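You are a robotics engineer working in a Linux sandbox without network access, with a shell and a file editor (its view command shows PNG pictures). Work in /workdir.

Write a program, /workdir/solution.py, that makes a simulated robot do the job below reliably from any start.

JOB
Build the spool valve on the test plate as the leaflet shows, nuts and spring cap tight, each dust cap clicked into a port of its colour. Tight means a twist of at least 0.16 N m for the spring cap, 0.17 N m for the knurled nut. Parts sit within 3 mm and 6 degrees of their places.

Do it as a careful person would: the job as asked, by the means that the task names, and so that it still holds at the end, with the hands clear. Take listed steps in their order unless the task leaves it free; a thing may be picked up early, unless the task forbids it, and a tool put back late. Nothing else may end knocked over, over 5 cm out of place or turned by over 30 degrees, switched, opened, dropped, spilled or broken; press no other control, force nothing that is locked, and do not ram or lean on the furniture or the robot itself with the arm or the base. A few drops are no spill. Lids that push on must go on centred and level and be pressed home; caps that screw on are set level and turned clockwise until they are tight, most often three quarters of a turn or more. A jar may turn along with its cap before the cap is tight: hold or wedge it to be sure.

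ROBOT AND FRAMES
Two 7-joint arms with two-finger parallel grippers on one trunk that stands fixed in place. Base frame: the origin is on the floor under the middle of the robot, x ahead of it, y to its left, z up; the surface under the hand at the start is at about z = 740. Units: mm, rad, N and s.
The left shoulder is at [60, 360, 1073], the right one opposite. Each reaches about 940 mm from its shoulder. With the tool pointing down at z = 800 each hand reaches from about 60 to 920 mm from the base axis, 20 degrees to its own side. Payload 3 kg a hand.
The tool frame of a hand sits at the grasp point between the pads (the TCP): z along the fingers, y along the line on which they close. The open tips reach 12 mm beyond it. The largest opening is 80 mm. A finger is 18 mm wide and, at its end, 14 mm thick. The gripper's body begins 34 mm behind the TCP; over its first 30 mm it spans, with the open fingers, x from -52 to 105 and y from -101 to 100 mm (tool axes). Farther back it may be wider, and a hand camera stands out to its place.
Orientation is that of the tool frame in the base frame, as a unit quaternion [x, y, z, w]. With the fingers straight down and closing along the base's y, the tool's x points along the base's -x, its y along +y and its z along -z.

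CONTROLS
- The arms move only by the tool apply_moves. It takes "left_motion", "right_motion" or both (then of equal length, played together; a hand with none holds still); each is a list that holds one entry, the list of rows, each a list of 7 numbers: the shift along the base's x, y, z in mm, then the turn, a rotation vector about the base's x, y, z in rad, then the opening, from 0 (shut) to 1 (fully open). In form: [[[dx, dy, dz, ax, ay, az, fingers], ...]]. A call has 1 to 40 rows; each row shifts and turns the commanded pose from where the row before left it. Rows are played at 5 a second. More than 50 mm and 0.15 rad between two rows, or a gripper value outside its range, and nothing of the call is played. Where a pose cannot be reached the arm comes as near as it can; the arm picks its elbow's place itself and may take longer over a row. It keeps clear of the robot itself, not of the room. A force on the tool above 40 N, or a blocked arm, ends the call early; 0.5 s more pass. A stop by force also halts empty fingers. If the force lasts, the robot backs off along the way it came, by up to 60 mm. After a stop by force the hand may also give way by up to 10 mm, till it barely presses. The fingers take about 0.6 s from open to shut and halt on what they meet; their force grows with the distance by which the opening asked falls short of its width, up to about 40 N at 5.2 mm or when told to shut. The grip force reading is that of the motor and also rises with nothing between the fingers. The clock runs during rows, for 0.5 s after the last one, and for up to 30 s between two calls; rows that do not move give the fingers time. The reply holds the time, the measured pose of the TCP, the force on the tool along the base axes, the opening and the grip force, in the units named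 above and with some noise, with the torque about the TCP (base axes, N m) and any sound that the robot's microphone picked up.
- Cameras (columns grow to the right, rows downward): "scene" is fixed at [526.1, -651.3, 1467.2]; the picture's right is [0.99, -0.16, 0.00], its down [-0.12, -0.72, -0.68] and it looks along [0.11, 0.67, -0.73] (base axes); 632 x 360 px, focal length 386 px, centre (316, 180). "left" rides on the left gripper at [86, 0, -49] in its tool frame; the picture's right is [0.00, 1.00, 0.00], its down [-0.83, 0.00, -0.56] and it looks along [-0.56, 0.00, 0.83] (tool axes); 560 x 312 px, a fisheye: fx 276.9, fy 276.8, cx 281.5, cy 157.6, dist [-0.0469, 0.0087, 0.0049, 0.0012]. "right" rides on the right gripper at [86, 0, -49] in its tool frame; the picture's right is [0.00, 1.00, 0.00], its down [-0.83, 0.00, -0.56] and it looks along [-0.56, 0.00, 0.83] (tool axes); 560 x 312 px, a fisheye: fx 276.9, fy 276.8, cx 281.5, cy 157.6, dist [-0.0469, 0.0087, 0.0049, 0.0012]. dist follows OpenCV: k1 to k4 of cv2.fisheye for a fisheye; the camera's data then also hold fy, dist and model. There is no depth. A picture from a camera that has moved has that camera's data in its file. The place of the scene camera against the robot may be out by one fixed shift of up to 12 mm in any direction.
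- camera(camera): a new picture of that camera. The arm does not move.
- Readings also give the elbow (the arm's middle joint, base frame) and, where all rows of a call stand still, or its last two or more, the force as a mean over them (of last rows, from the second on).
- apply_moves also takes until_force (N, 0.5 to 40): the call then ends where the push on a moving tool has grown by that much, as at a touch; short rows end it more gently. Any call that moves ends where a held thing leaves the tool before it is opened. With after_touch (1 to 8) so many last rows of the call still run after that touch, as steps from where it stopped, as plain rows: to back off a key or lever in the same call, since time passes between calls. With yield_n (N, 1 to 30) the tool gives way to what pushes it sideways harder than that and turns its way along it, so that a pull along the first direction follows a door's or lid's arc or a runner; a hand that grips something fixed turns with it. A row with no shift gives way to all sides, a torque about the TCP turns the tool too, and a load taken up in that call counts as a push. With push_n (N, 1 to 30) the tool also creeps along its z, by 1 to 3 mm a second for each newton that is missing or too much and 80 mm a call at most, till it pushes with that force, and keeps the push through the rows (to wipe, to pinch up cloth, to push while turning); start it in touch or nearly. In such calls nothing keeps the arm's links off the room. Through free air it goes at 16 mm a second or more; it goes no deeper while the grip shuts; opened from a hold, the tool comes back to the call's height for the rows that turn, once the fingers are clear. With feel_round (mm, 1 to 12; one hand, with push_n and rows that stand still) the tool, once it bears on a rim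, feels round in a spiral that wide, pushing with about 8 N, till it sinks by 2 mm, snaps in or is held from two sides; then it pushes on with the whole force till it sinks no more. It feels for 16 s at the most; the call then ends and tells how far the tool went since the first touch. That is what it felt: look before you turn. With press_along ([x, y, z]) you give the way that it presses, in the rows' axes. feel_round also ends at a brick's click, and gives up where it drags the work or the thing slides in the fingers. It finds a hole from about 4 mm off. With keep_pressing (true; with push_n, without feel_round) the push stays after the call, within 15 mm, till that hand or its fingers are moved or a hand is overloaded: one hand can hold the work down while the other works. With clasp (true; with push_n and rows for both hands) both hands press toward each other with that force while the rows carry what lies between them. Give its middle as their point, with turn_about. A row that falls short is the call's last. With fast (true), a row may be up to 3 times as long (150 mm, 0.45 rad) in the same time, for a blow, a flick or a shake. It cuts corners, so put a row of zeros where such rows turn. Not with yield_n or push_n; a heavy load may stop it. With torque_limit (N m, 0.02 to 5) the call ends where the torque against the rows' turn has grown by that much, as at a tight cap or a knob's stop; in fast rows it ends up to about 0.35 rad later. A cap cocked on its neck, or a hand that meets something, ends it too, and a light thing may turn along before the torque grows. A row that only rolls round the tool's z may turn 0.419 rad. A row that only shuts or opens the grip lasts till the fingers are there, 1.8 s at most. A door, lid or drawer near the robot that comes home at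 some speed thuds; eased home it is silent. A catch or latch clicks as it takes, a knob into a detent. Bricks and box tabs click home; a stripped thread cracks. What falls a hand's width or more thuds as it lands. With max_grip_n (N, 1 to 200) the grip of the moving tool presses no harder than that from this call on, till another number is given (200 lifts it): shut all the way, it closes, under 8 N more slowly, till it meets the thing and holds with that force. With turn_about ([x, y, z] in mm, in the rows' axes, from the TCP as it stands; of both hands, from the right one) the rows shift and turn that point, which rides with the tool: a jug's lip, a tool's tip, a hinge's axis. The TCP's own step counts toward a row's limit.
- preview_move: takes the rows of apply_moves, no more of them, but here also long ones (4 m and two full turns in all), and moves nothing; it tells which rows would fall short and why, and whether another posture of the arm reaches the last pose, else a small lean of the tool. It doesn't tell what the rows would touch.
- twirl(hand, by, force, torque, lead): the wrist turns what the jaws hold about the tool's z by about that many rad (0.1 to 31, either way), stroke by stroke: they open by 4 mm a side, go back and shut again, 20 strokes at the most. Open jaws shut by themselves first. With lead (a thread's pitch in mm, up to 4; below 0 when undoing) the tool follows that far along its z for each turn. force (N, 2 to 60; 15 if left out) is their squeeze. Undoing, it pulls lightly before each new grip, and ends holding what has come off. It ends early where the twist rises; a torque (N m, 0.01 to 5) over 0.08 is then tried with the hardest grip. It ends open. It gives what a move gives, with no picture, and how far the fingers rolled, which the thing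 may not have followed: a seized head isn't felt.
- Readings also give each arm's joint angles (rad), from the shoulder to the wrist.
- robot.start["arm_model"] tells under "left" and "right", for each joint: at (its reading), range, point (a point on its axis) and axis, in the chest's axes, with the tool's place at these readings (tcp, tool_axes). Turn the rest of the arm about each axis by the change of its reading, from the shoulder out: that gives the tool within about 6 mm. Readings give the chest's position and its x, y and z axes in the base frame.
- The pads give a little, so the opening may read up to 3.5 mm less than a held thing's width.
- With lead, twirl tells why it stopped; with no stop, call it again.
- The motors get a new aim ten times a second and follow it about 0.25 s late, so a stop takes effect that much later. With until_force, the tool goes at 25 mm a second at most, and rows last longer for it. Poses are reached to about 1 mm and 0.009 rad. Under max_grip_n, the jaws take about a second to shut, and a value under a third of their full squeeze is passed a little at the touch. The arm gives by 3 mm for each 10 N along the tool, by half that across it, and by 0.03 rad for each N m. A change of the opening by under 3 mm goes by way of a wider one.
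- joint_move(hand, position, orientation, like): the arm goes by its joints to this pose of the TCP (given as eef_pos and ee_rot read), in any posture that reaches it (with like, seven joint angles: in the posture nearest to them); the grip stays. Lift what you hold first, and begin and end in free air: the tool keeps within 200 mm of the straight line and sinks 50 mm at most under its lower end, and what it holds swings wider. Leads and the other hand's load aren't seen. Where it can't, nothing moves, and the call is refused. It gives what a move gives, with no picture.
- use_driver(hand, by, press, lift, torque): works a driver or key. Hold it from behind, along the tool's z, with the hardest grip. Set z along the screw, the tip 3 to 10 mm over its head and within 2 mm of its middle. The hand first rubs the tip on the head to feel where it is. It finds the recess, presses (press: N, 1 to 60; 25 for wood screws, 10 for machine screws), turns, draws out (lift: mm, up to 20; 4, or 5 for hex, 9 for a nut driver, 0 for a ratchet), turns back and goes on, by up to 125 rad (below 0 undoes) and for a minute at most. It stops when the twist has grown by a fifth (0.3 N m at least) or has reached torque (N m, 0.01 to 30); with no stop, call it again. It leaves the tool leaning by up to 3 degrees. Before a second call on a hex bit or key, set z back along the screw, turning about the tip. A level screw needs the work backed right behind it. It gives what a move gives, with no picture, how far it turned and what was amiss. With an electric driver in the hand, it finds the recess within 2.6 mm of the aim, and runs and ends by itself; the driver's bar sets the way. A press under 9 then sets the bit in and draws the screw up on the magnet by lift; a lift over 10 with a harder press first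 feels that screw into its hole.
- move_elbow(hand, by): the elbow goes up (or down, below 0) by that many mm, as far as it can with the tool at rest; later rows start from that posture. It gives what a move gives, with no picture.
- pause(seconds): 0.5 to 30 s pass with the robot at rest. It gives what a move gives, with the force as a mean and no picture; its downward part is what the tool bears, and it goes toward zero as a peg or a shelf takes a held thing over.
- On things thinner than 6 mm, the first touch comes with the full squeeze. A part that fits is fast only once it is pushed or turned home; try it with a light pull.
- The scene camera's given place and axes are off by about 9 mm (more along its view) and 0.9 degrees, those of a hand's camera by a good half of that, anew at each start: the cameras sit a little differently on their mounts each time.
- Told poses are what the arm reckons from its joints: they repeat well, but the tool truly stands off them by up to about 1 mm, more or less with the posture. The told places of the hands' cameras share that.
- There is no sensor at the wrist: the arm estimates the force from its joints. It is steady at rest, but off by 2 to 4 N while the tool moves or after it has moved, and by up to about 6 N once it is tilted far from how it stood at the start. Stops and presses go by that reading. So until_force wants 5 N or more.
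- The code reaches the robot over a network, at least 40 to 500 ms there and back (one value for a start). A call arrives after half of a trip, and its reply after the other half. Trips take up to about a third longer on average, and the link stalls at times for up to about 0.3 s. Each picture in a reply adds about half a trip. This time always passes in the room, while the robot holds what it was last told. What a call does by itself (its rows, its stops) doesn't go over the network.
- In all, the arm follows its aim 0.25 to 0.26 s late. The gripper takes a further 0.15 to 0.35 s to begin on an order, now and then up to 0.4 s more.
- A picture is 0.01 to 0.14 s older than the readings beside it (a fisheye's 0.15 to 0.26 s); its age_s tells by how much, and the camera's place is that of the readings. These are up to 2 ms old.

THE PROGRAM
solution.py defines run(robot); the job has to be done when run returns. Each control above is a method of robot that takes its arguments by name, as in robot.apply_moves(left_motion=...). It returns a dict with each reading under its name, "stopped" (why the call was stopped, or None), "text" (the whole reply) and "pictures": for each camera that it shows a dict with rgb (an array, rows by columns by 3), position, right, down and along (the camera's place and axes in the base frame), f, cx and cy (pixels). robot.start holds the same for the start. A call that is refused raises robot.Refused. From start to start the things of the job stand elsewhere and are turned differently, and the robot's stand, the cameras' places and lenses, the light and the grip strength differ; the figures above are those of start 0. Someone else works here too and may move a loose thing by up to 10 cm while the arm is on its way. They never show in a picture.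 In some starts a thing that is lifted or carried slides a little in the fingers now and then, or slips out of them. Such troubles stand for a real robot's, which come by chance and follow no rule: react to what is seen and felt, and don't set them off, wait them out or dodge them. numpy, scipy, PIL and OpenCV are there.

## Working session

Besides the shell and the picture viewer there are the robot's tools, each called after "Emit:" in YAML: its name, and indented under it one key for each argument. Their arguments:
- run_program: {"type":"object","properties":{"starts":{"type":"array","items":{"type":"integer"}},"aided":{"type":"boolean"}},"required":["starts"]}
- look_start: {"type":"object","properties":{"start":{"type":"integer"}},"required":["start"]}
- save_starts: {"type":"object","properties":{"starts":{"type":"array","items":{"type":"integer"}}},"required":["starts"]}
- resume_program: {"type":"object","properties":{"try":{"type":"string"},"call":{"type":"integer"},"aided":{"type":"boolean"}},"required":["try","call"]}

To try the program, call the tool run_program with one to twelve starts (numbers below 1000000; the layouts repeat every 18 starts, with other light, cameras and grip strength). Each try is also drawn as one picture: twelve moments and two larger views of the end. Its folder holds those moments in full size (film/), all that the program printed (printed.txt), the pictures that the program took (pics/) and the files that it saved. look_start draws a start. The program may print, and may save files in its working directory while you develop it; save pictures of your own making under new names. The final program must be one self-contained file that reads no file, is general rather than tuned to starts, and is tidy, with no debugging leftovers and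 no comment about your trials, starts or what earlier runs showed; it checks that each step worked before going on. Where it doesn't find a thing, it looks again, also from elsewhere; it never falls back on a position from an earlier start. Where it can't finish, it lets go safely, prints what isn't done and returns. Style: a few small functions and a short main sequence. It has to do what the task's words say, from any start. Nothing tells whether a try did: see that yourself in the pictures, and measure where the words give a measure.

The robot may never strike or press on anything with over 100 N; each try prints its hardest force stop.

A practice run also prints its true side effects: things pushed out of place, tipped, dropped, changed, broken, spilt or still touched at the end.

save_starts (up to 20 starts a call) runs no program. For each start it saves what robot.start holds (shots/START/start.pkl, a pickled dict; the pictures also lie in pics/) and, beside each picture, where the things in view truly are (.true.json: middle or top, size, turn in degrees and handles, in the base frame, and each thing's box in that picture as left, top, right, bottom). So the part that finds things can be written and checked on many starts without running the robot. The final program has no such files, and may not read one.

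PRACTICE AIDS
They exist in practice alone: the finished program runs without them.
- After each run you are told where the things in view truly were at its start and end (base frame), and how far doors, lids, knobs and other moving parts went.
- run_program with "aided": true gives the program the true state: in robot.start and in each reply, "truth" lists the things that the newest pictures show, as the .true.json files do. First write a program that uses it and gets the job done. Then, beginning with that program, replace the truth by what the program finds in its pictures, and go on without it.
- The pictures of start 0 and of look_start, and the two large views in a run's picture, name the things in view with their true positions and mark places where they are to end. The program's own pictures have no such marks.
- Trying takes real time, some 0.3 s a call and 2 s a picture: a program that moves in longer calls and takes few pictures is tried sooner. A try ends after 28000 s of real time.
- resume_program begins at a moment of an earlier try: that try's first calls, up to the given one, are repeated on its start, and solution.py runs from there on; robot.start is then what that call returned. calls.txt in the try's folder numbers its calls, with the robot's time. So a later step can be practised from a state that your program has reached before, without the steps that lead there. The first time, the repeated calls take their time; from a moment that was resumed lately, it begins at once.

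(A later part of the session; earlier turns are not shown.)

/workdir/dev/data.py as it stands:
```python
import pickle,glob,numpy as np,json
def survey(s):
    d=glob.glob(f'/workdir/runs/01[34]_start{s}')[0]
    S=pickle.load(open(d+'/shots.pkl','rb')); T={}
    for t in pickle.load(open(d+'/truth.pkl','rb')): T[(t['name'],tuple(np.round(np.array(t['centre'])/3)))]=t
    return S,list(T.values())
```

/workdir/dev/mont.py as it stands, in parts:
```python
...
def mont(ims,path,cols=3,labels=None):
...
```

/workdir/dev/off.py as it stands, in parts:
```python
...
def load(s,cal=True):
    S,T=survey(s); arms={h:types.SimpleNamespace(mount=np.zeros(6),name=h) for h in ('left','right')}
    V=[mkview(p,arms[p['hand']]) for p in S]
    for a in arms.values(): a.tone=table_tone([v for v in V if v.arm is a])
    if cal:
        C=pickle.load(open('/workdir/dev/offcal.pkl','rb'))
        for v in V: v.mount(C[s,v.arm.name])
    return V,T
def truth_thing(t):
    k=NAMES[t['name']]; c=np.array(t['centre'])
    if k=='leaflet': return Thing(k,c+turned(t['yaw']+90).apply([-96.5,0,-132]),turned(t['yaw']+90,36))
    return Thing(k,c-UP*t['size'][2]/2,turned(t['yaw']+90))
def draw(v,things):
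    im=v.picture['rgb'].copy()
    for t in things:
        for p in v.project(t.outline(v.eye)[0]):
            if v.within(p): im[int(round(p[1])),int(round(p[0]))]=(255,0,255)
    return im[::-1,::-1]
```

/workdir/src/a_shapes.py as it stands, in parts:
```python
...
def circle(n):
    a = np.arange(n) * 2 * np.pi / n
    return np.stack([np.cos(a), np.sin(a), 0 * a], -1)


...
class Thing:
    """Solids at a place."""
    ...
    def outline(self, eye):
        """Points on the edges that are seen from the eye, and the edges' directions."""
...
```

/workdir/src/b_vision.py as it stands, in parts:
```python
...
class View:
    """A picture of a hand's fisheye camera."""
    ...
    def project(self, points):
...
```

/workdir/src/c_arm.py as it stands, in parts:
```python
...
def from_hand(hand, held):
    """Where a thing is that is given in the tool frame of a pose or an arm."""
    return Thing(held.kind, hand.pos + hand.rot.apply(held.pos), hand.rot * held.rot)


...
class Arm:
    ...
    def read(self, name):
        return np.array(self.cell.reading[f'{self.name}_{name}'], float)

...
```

```bash
cd /workdir; grep -v "found\|torque_limit\|'until_force': 7" runs/016_start0/log.txt | cut -c1-250
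```

```text
50s #43 calibrated left 34 [ -0.91   1.33  -3.35   0.12   1.69  -0.14 650.91 -29.2  766.18   0.08] 0.21
50s #43 calibrated left 34 [ -0.94   1.35  -3.35   0.13   1.7   -0.14 650.91 -29.19 766.17   0.08] 0.21
74s #59 calibrated right 33 [ -2.65   0.25   0.71  -0.24   0.64  -0.83 650.45 -30.34 764.63   0.02] 0.13
74s #59 calibrated right 33 [ -2.66   0.24   0.72  -0.24   0.64  -0.83 650.45 -30.34 764.62   0.02] 0.13
74s #59 STEP body [733.29 188.76 740.  ] up True left y-61 p0 > y-90 p0 at [650.68 -29.76 765.4 ] cost 0.3
110s #64 [20] above body [732.93 188.54 740.  ] yaw 29.0 tilt 0.0 err [-0.07  0.54 -0.25] tilt 0 yaw 119.0 edges 0.61 colour 0.45
118s #72 [21] close body [733.02 188.75 741.02] yaw 29.0 tilt 0.0 err [0.02 0.75 0.77] tilt 0 yaw 119.0 edges 0.58 colour 0.45
124s #78 [22] shut body [733.04 188.1  741.02] yaw 29.1 tilt 0.0 err [0.04 0.1  0.77] tilt 0 yaw 119.0 edges 0.55 colour 0.51 held [-0.39 -0.29 59.58] 43.9
130s #83 [23] hold body [650.74 -31.26 815.82] yaw 0.4 tilt 0.3 err [-0.07 -0.28  0.57] tilt 0 yaw 90.0 slid [-0.13 -0.13 -0.25] 0.05 edges 0.53 colour 0.54 43.9
130s #83 mark plate [-0.1 -0.2  0. ] -0.17 0.61
131s #84 hover [-0.17  0.13 26.35] tilt [ 0.28 -0.04] 1
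135s #85   >  {'until_force': 8} l [651.1 -28.8 825.5] F [0.2, -0.1, -4.8] T 0.17 w 43.90 ["stopped in row 16 (left hand): the force on the tool changed by as much as was asked; the commanded pose now lies on the row's line, as far along as the tool 
135s #85 foot -0.25
140s #91 [24] placed body [650.91 -29.19 765.6 ] yaw 0.1 tilt 0.0 err [-0.09 -0.19  0.35] tilt 0 yaw 90.0 dz -0.57 edges 0.57 colour 0.49
140s #91 STEP nut [ 460.53 -223.4   740.  ] up True right y68 p0 > y-70 p0 at [650.76 -87.76 775.4 ] cost 4.4
156s #96 [25] above nut [ 460.12 -223.54  740.  ] yaw 13.5 tilt 0.0 err [-0.88 -0.54  0.  ] tilt 0 yaw 9.0 edges 0.54 colour 0.66
164s #104 [26] close nut [ 460.22 -223.44  739.89] yaw 13.5 tilt 0.0 err [-0.78 -0.44 -0.11] tilt 0 yaw 9.0 edges 0.56 colour 0.44
169s #111 [27] shut nut [ 459.42 -222.67  739.89] yaw 13.5 tilt 0.0 err [-0.58  0.33 -0.11] tilt 1 yaw 10.0 edges 0.62 colour 0.44 held [-0.03  0.33 17.21] 24.1
177s #116 [28] hold nut [650.74 -87.47 858.  ] yaw -124.1 tilt 0.5 err [-0.33  0.51 -1.  ] tilt 0 yaw -128.0 slid [-1.09 -0.93 -0.29] -0.40 edges 0.67 colour 0.57 24.1
177s #116 mark plate [0.05 0.18 0.  ] 0.03 0.60
181s #121 hover [ 0.29  0.39 15.97] tilt [-0.5  -0.12] 4
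183s #122   >  {'until_force': 8} r [651.  -87.6 799.8] F [2.4, 0.3, -0.9] T 0.19 w 24.10 ["stopped in row 6 (right hand): the force on the tool changed by as much as was asked; the commanded pose now lies on the row's line, as far along as the tool 
183s #122 foot 0.98
458s #217 [29] placed nut [650.47 -88.34 774.72] yaw 0.0 tilt 0.0 err [-0.53 -0.34 -0.28] tilt 0 yaw -145.0 dz 0.10 edges 0.73 colour 0.48
458s #217 STEP nut [ 646.3  -223.16  740.  ] up True right y90 p0 > y100 p0 at [650.6   28.24 775.4 ] cost 1.2
471s #221 [30] above nut [ 646.19 -223.75  740.  ] yaw 160.8 tilt 0.0 err [-0.81 -0.75  0.  ] tilt 0 yaw 160.0 edges 0.52 colour 0.68
479s #229 [31] close nut [ 646.2  -223.51  739.61] yaw 160.8 tilt 0.0 err [-0.8  -0.51 -0.39] tilt 0 yaw 160.0 edges 0.56 colour 0.42
484s #236 [32] shut nut [ 645.74 -223.37  739.61] yaw 160.8 tilt 0.0 err [-0.26 -0.37 -0.39] tilt 0 yaw 160.0 edges 0.61 colour 0.42 held [-0.46  0.63 16.99] 23.8
490s #241 [33] hold nut [649.59  28.89 857.61] yaw 170.9 tilt 0.3 err [-0.37 -0.14 -0.39] tilt 0 yaw 170.0 slid [-0.18  0.24 -0.01] -0.32 edges 0.62 colour 0.59 23.8
490s #241 mark plate [-0.23 -0.57  0.  ] -0.36 0.66
493s #242 hover [ 0.02 -0.24 15.99] tilt [-0.07 -0.07] 1
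494s #243   >  {'until_force': 8} r [651.2  27.  799.5] F [1.2, -2.4, -1.1] T 0.26 w 23.60 ["stopped in row 6 (right hand): the force on the tool changed by as much as was asked; the commanded pose now lies on the row's line, as far along as the tool
494s #243 foot 0.89
709s #315 [34] placed nut [650.43  27.66 774.79] yaw 0.0 tilt 0.0 err [-0.57 -0.34 -0.21] tilt 0 yaw 160.0 dz 0.17 edges 0.69 colour 0.53
709s #315 STEP sleeve [546.89 187.66 740.  ] up True left y-52 p0 > y-75 p0 at [650.68 -29.76 765.4 ] cost 2.9
724s #320 [35] above sleeve [547.15 187.4  740.  ] yaw 28.5 tilt 0.0 err [ 0.15  0.4  -0.25] tilt 0 yaw 90.0 edges 0.57 colour 0.32
731s #327 [36] close sleeve [547.39 187.42 740.12] yaw 28.5 tilt 0.0 err [ 0.39  0.42 -0.13] tilt 0 yaw 90.0 edges 0.56 colour 0.54
733s #330 [37] shut sleeve [547.45 187.12 740.12] yaw 28.5 tilt 0.0 err [ 0.45  0.12 -0.13] tilt 0 yaw 90.0 edges 0.56 colour 0.55 held [-0.77 -0.27 88.08] 27.4
739s #335 [38] hold sleeve [650.87 -31.36 859.42] yaw 5.9 tilt 0.4 err [ 0.63 -0.15  0.17] tilt 0 yaw 68.0 slid [-2.59 -0.38  3.29] 3.54 edges 0.66 colour 0.54 27.4
739s #335 mark body [-0.26  0.7   0.  ] 0.00 0.51
742s #338 hover [ 0.11  0.12 83.93] tilt [0.18 0.06] 3
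746s #339   >  {'until_force': 8} l [650.4 -23.8 913.4] F [1.3, -2.7, -6.0] T -0.10 w 27.40 ["stopped in row 18 (left hand): the force on the tool changed by as much as was asked; the commanded pose now lies on the row's line, as far along as the too
746s #339 foot 56.12
752s #340   >  {'until_force': 15} l [651.  -27.5 861. ] F [5.7, -10.9, 1.1] T 0.07 w 27.20 []
752s #340 foot 3.76
758s #346 [39] placed sleeve [650.91 -29.19 763.57] yaw 0.1 tilt 0.0 err [-0.09 -0.19 -1.68] tilt 0 yaw 69.0 dz -2.60 edges 0.65 colour 0.22
758s #346 STEP spool [635.31 191.41 740.  ] up True left y-60 p0 > y-75 p0 at [650.68 -29.76 765.4 ] cost 1.5
768s #350 [40] above spool [635.35 190.91 740.  ] yaw 72.0 tilt 0.0 err [ 0.35 -0.09 -0.5 ] tilt 0 yaw -74.0 edges 0.40 colour 0.53
776s #358 [41] close spool [635.16 191.34 741.07] yaw 72.0 tilt 0.0 err [0.16 0.34 0.57] tilt 0 yaw -74.0 edges 0.40 colour 0.49
782s #365 [42] shut spool [635.14 191.14 741.07] yaw 72.0 tilt 0.0 err [0.14 0.14 0.57] tilt 0 yaw -74.0 edges 0.40 colour 0.53 held [ -0.43  -0.47 100.93] 21.5
787s #370 [43] hold spool [650.73 -30.61 870.08] yaw 57.1 tilt 0.6 err [-0.24  0.88  0.57] tilt 1 yaw -89.0 slid [-1.79 -0.2   1.82] 1.95 edges 0.52 colour 0.35 21.5
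787s #370 mark body [-0.32  1.19  0.  ] 0.00 0.51
791s #375 hover [-0.83 -0.65 93.99] tilt [0.34 0.29] 4
796s #376   >  {'until_force': 8} l [650.4 -25.8 930.6] F [1.7, 0.5, -5.2] T -0.07 w 21.50 ["stopped in row 20 (left hand): the force on the tool changed by as much as was asked; the commanded pose now lies on the row's line, as far along as the tool
796s #376 foot 61.79
798s #377   >  {'until_force': 15} l [650.2 -25.9 919.5] F [2.3, -2.5, -6.8] T 0.13 w 21.50 ["stopped in row 10 (left hand): the force on the tool changed by as much as was asked; the commanded pose now lies on the row's line, as far along as the too
798s #377 foot 50.69
805s #378   >  {'push_n': 8, 'feel_round': 3, 'press_along': [0, 0, -1]} l [652.  -28.3 867.1] F [0.3, 0.1, -1.0] T 0.15 w 21.50 ['the left tool went since the first touch: [1.6, -2.1, -50.0]', 'stopped in row 3 (left hand): it sank and bears again, 
806s #379   >  {'until_force': 15} l [652.1 -28.4 867.1] F [-0.2, 1.0, 2.9] T 0.17 w 21.50 []
806s #379 foot -1.75
812s #385 [44] placed spool [650.91 -29.19 763.28] yaw 0.1 tilt 0.0 err [ 0.91 -0.19 -2.22] tilt 0 yaw -88.0 dz -2.89 edges 0.56 colour 0.19
812s #385 STEP seat [764.36   1.29 740.  ] up True left y-142 p-15 > y-90 p-15 at [650.68 -29.76 858.9 ] cost 4.9
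823s #389 [45] above seat [764.49   2.04 740.  ] yaw 146.6 tilt 0.0 err [-0.51  0.04 -0.75] tilt 0 yaw 171.0 edges 0.53 colour 0.51
831s #397 [46] close seat [765.08   2.39 741.13] yaw 146.6 tilt 0.0 err [0.08 0.39 0.38] tilt 0 yaw 171.0 edges 0.53 colour 0.39
835s #403 [47] shut seat [764.91   2.55 741.13] yaw 146.6 tilt 0.0 err [-0.09  0.55  0.38] tilt 0 yaw 171.0 edges 0.56 colour 0.40 held [-4.08 -0.73 16.17] 27.8
841s #408 [48] hold seat [650.44 -29.14 881.72] yaw -161.1 tilt 0.7 err [-0.66 -0.2   0.97] tilt 1 yaw -136.0 slid [-1.75  0.69  1.51] -1.84 edges 0.60 colour 0.46 27.8
841s #408 mark body [-0.13  0.55  0.  ] 0.00 0.52
843s #411 hover [-0.04 -0.16 12.32] tilt [-0.89  0.11] 3
846s #412   >  {'until_force': 8} l [650.7 -28.8 877.3] F [-0.6, 0.2, 3.9] T 0.20 w 27.80 []
846s #412 foot -0.98
851s #418 [49] placed seat [650.91 -29.19 857.45] yaw 0.1 tilt 0.0 err [ 0.91 -0.19 -1.3 ] tilt 0 yaw -136.0 dz -2.22 edges 0.45 colour 0.61
851s #418 STEP spring [463.06 -39.96 740.  ] up True right y82 p0 > y75 p0 at [650.68 -29.76 870.4 ] cost 0.5
866s #423 [50] above spring [463.86 -38.82 740.  ] yaw 107.7 tilt 0.0 err [ 0.86  1.18 -0.15] tilt 0 yaw -114.0 edges 0.33 colour 0.56
871s #427 [51] close spring [463.46 -36.22 736.05] yaw 107.7 tilt 0.0 err [ 0.46  3.78 -4.1 ] tilt 0 yaw -114.0 edges 0.40 colour 0.33
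876s #434 [52] shut spring [463.96 -35.33 736.05] yaw 107.7 tilt 0.0 err [ 0.96  4.67 -4.1 ] tilt 0 yaw -114.0 edges 0.47 colour 0.42 held [-0.87 -0.11 21.35] 19.4
881s #439 [53] hold spring [650.98 -29.14 893.96] yaw 100.0 tilt 0.8 err [ 1.85  4.73 -4.2 ] tilt 1 yaw -122.0 slid [ 6.93  0.32 -4.15] -2.12 edges 0.54 colour 0.41 19.4
881s #439 mark body [-0.15  0.4   0.  ] 0.00 0.53
885s #444 hover [-0.1   0.28 13.06] tilt [-0.1   0.21] 4
888s #445   >  {'until_force': 8} r [652.9 -22.9 887.8] F [-1.1, -2.4, 0.4] T 0.11 w 19.40 ["stopped in row 9 (right hand): the force on the tool changed by as much as was asked; the commanded pose now lies on the row's line, as far along as the tool
888s #445 foot 1.24
893s #451 [54] placed spring [650.45 -30.34 871.85] yaw 0.0 tilt 0.0 err [-0.55 -1.34  1.7 ] tilt 0 yaw -122.0 dz 2.22 edges 0.50 colour 0.75
893s #451 STEP cap [ 715.85 -289.96  740.  ] up True right y52 p0 > y75 p0 at [650.68 -29.76 833.9 ] cost 0.3
903s #455 [55] above cap [ 715.68 -290.53  740.  ] yaw -114.3 tilt 0.0 err [-1.32 -1.53 -1.  ] tilt 0 yaw -52.0 edges 0.27 colour 0.19
903s #455 TROUBLE the cap is not where it was
905s #459 end
```

```bash
cd /workdir && grep "torque_limit" runs/016_start0/log.txt | cut -c1-200 | tail -14; tail -22 runs/016_start9/log.txt | cut -c1-330; tail -4 runs/016_start13/log.txt | cut -c1-250;  tail -4 runs/016_start15/log.txt | cut -c1-250; tail -4 runs/016_start1/log.txt | cut -c1-250
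```

```text
337s #174   >  {'torque_limit': 0.33} r [650.9 -87.5 792.3] F [0.8, -0.6, 1.1] T -0.01 w 24.20 []
362s #183   >  {'torque_limit': 0.33} r [650.8 -88.7 791.7] F [-1.0, -1.3, 1.7] T 0.03 w 24.20 []
387s #192   >  {'torque_limit': 0.33} r [651.1 -88.1 792.2] F [-0.4, 0.3, 0.3] T 0.26 w 24.00 []
410s #198   >  {'torque_limit': 0.33} r [650.7 -88.6 792.4] F [4.9, -1.3, 0.7] T -0.06 w 23.60 []
434s #206   >  {'torque_limit': 0.33} r [650.8 -88.1 792.1] F [0.6, -0.2, -0.3] T 0.08 w 23.60 []
454s #212   >  {'torque_limit': 0.33} r [651.2 -88.2 792.2] F [4.1, -1.1, 0.9] T 0.23 w 23.60 ['stopped in row 2 (right hand): the torque grew by the amount asked; the commanded pose is now the measur
523s #253   >  {'torque_limit': 0.33} r [650.2  26.9 792. ] F [-1.2, -1.7, 1.3] T 0.27 w 23.80 []
548s #260   >  {'torque_limit': 0.33} r [650.4  27.2 792. ] F [1.7, -2.5, 0.3] T 0.15 w 23.80 []
574s #269   >  {'torque_limit': 0.33} r [650.4  27.1 792. ] F [1.4, -2.3, -0.5] T 0.05 w 23.80 []
602s #278   >  {'torque_limit': 0.33} r [650.4  26.5 792.4] F [1.9, -2.4, 3.0] T 0.20 w 23.80 []
629s #287   >  {'torque_limit': 0.33} r [650.4  26.7 792.5] F [0.6, -1.1, 0.0] T 0.01 w 23.80 []
656s #296   >  {'torque_limit': 0.33} r [650.4  27.1 791.8] F [-2.7, -0.5, -0.1] T 0.15 w 23.80 []
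680s #303   >  {'torque_limit': 0.33} r [650.4  27.6 792. ] F [-1.7, -0.5, 1.9] T 0.16 w 23.60 []
705s #310   >  {'torque_limit': 0.33} r [651.   27.3 792.1] F [-1.7, -2.2, 2.7] T 0.12 w 23.60 ['stopped in row 16 (right hand): the torque grew by the amount asked; the commanded pose is now the meas
1006s #381 foot 61.17
1013s #382   >  {'until_force': 15} l [649.7  22.4 855.7] F [8.1, -9.0, 7.1] T -0.03 w 27.30 []
1013s #382 foot 0.41
1021s #388 [39] placed sleeve [650.64  21.5  763.12] yaw 0.1 tilt 0.0 err [-0.36  0.5  -2.13] tilt 0 yaw 24.0 dz -1.67 edges 0.64 colour 0.22
1021s #388 STEP spool [491.52 282.74 740.  ] up True left y-52 p0 > y-75 p0 at [650.6   21.07 765.19] cost 1.3
1034s #392 [40] above spool [491.59 283.22 740.  ] yaw 178.5 tilt 0.0 err [-0.41  1.22 -0.5 ] tilt 0 yaw -123.0 edges 0.40 colour 0.48
1040s #395   >  {'until_force': 7} l [491.2 282.7 840.8] F [1.4, 1.8, -0.1] T -0.09 w 31.40 []
1042s #397 [41] close spool [492.1  282.91 739.85] yaw 178.5 tilt 0.0 err [ 0.1   0.91 -0.65] tilt 0 yaw -123.0 edges 0.42 colour 0.49
1050s #404 [42] shut spool [492.94 283.08 739.85] yaw 178.5 tilt 0.0 err [-0.06  1.08 -0.65] tilt 1 yaw -122.0 edges 0.41 colour 0.49 held [ -0.49  -0.24 100.05] 21.6
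1058s #409 [43] hold spool [651.38  20.5  870.75] yaw 155.7 tilt 0.3 err [ 0.51  0.33 -0.75] tilt 1 yaw -145.0 slid [2.47 0.09 2.59] 8.68 edges 0.53 colour 0.27 21.6
1058s #409 mark body [-0.15  1.05  0.  ] 0.00 0.50
1064s #413 hover [-0.01 -0.04 93.42] tilt [ 0.22 -0.13] 4
1066s #414   >  {'until_force': 8} l [649.   28.1 951.7] F [0.1, -0.8, -3.2] T -0.02 w 21.60 ["stopped in row 8 (left hand): the force on the tool changed by as much as was asked; the commanded pose now lies on the row's line, as far along as the tool got"]
1066s #414 foot 84.61
1068s #415   >  {'until_force': 15} l [648.7  28.5 951.6] F [-0.4, -1.1, -0.9] T -0.05 w 21.60 ["stopped in row 6 (left hand): the force on the tool changed by as much as was asked; the commanded pose now lies on the row's line, as far along as the tool got"]
1068s #415 foot 84.56
1086s #416   >  {'push_n': 8, 'feel_round': 3, 'press_along': [0, 0, -1]} l [648.3  30.6 951.6] F [1.0, 0.1, 4.4] T -0.02 w 21.60 ['the left tool went since the first touch: [-0.6, 2.2, -0.3]']
1088s #417   >  {'until_force': 15} l [648.3  31.  951.5] F [2.2, 0.9, 0.1] T 0.13 w 21.60 ["stopped in row 5 (left hand): the force on the tool changed by as much as was asked; the commanded pose now lies on the row's line, as far along as the tool got"]
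1088s #417 foot 84.46
1105s #418   >  {'push_n': 8, 'feel_round': 3, 'press_along': [0, 0, -1]} l [647.7  29.4 951.6] F [3.5, -0.4, 4.6] T 0.05 w 21.60 ['the left tool went since the first touch: [-0.6, -0.8, 0.2]']
1105s #418 TROUBLE the spool does not go in
1108s #422 end
131s #91 ASIDE cap [ 863.85 -236.27  740.  ] up True right y30 p25 > y90 p25 at [490.  30. 740.] cost 3.0
137s #95 [24] above cap [ 863.14 -236.36  740.  ] yaw 83.5 tilt 0.0 err [-0.86  0.64 -1.  ] tilt 0 yaw 61.0 edges 0.31 colour 0.23
137s #95 TROUBLE the cap is not where it was
140s #99 end
101s #59 ASIDE cap [ 854.41 -278.2   740.  ] up True right y22 p15 > y75 p15 at [520. -90. 740.] cost 2.7
131s #63 [20] above cap [ 853.68 -278.6   740.  ] yaw -126.0 tilt 0.0 err [-1.32  0.4  -1.  ] tilt 0 yaw 8.0 edges 0.31 colour 0.20
131s #63 TROUBLE the cap is not where it was
136s #67 end
81s #59 STEP body [741.66 303.97 740.  ] up True left y-55 p0 > y-90 p0 at [651.15  21.09 765.46] cost 0.0
115s #64 [20] above body [735.97 302.77 740.  ] yaw -142.3 tilt 0.0 err [ 58.97 -73.23  -0.25] tilt 0 yaw -51.0 edges 0.15 colour 0.23
115s #64 TROUBLE the body is not where it was
118s #68 end
```

```bash
cd /workdir && cat > dev/sh.py <<'E'
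import sys,glob,pickle
exec(open('/workdir/dev/off.py').read())
for f in ('c_arm',): exec(open(f'/workdir/src/{f}.py').read())
def shots(run):
    S=pickle.load(open(glob.glob(f'/workdir/runs/{run}')[0]+'/shots.pkl','rb'))
    return S
def view(p):
    if p['rgb'].ndim<3: p['rgb']=cv2.imdecode(p['rgb'],1)
    arm=types.SimpleNamespace(mount=p['mount'],tone=p['tone'],name=p['hand'],pos=p['tcp'],rot=Rot.from_quat(p['quat']))
    v=View(p,arm,p['width']); v.things=[Thing(k,q,Rot.from_quat(r)) for k,q,r in p['things']]
    v.held=p['held'] and from_hand(arm,Thing(p['held'][0],p['held'][1],Rot.from_quat(p['held'][2])))
    v.truth=[truth_thing(t) for t in p['truth']]
    return v
if __name__=='__main__':
    ims=[];L=[];run=None
    for a in sys.argv[1:]:
        if '_' in a: run=a; S=shots(a)
        elif a[0]!='-':
            v=view(S[int(a)]); ims.append(draw(v,(([v.held] if v.held else [])+v.things*('-t' in sys.argv)) if '-d' in sys.argv else [])); L.append(run+' '+a)
    mont(ims,'/workdir/dev/sh.png',3,L)
E
python3 dev/sh.py 016_start0 35 37 38 40 42 43 47 48 55 50 52 53
```

```text
(no output)
```

View /workdir/dev/sh.png

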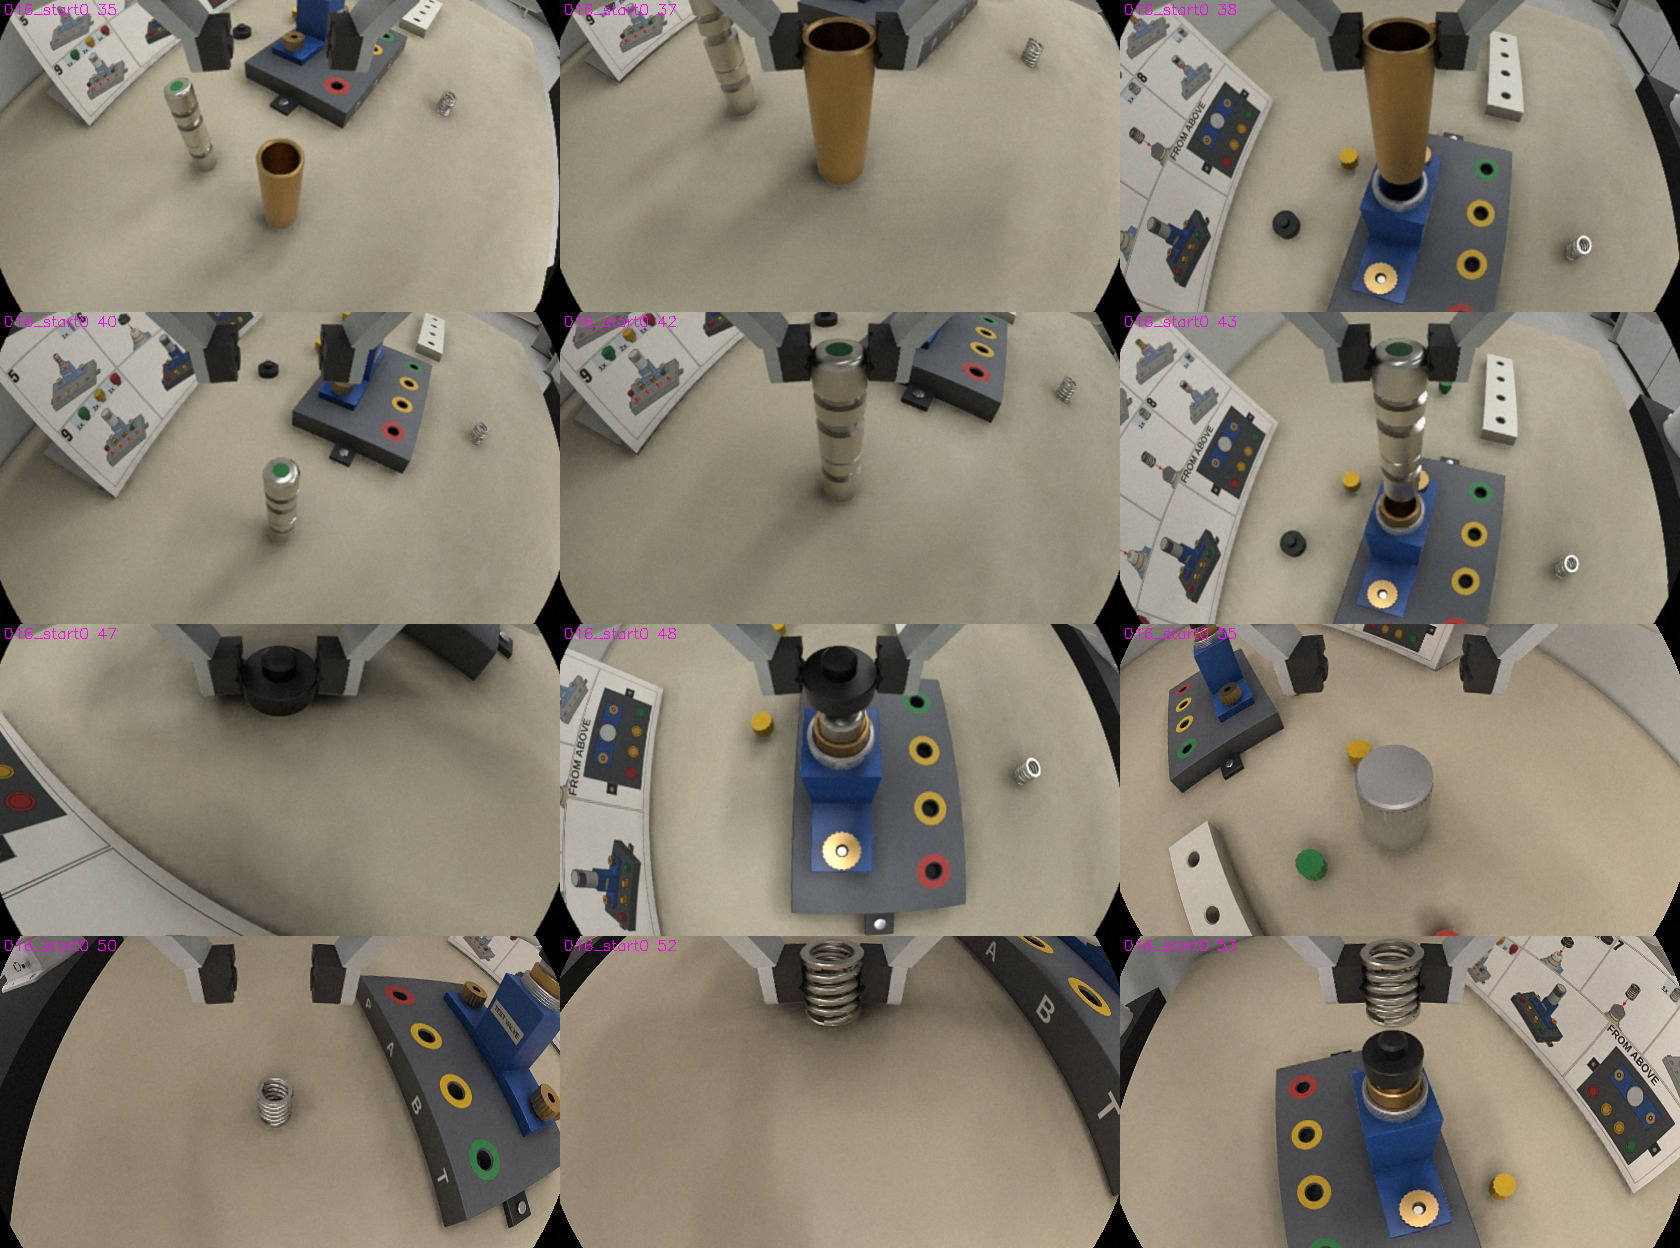

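```bash
cd /workdir && ls -l --time-style=full-iso runs/016_start0/pics | awk '{print $7,$9}' | grep png | sed -n '1,200p' | awk 'NR%4==0' | cut -c1-8,19- | tr '\n' ';'; echo; ls -l --time-style=full-iso runs/016_start*/log.txt | awk '{print $7,$9}'; head -c 600 runs/016_start0/calls.txt; grep -c . runs/016_start0/calls.txt; cat runs/016_start0/printed.txt | tail -5 | cut -c1-300
```

```text
00:00:00 005_left.png;00:00:00 017_left.png;00:00:00 029_left.png;00:00:00 043_left.png;00:00:00 059_right.png;00:00:00 075_left.png;00:00:00 107_left.png;00:00:00 135_right.png;00:00:00 270_right.png;00:00:00 368_left.png;00:00:00 392_left.png;00:00:00 428_left.png;00:00:00 452_left.png;00:00:00 478_right.png;00:00:00 502_left.png;
20:45:59.824669808 runs/016_start0/log.txt
20:26:50.208621319 runs/016_start1/log.txt
20:27:58.020624179 runs/016_start13/log.txt
20:27:22.012622661 runs/016_start15/log.txt
20:45:05.188667504 runs/016_start8/log.txt
20:50:16.288680625 runs/016_start9/log.txt
1 1.3 s apply_moves
2 2.0 s apply_moves
3 3.4 s apply_moves
4 4.4 s pause
5 4.5 s camera
6 5.6 s pause
7 5.7 s camera
8 8.0 s apply_moves
9 9.1 s pause
10 9.2 s camera
11 10.3 s pause
12 10.3 s camera
13 13.1 s apply_moves
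14 14.2 s pause
15 14.2 s camera
16 15.3 s pause
17 15.4 s camera
18 17.9 s apply_moves
19 19.0 s pause
20 19.1 s camera
21 20.2 s pause
22 20.2 s camera
23 23.8 s apply_moves
24 24.8 s pause
25 24.9 s camera
26 26.0 s pause
27 26.1 s camera
28 29.4 s apply_moves
29 34.2 s apply_moves
30 35.3 s pause
31 35.3 s camera
32 37.4 s apply_moves
33 38.4 s pause
34 38.5 s camera
35 459
the cap is not where it was
```

```bash
cd /workdir && cat > dev/z.py <<'E'
exec(open('/workdir/dev/sh.py').read().split("if __name__")[0])
ims=[];L=[]
for a in sys.argv[1:]:
    if '_' in a: run=a; S=shots(a); continue
    v=view(S[int(a)]); t=v.held or min(v.things,key=lambda t:np.linalg.norm((t.middle-S[int(a)]['tcp'])[:2]))
    c=v.project(t.middle).round().astype(int); K=3; x0,y0=np.clip(c[0]-65,0,430),np.clip(c[1]-95,0,122)
    im=cv2.resize(v.picture['rgb'][y0:y0+190,x0:x0+130],None,fx=K,fy=K,interpolation=cv2.INTER_CUBIC)
    for p in (v.project(t.outline(v.eye)[0])-[x0,y0]+.5)*K-.5: cv2.circle(im,tuple(p.round().astype(int)),1,(255,0,255),-1)
    ims.append(im[::-1,::-1]); L.append(a)
mont(ims,'/workdir/dev/sh.png',4,L)
E
python3 dev/z.py 016_start0 23 28 38 43 48 50 55 51
```

```text
(no output)
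```

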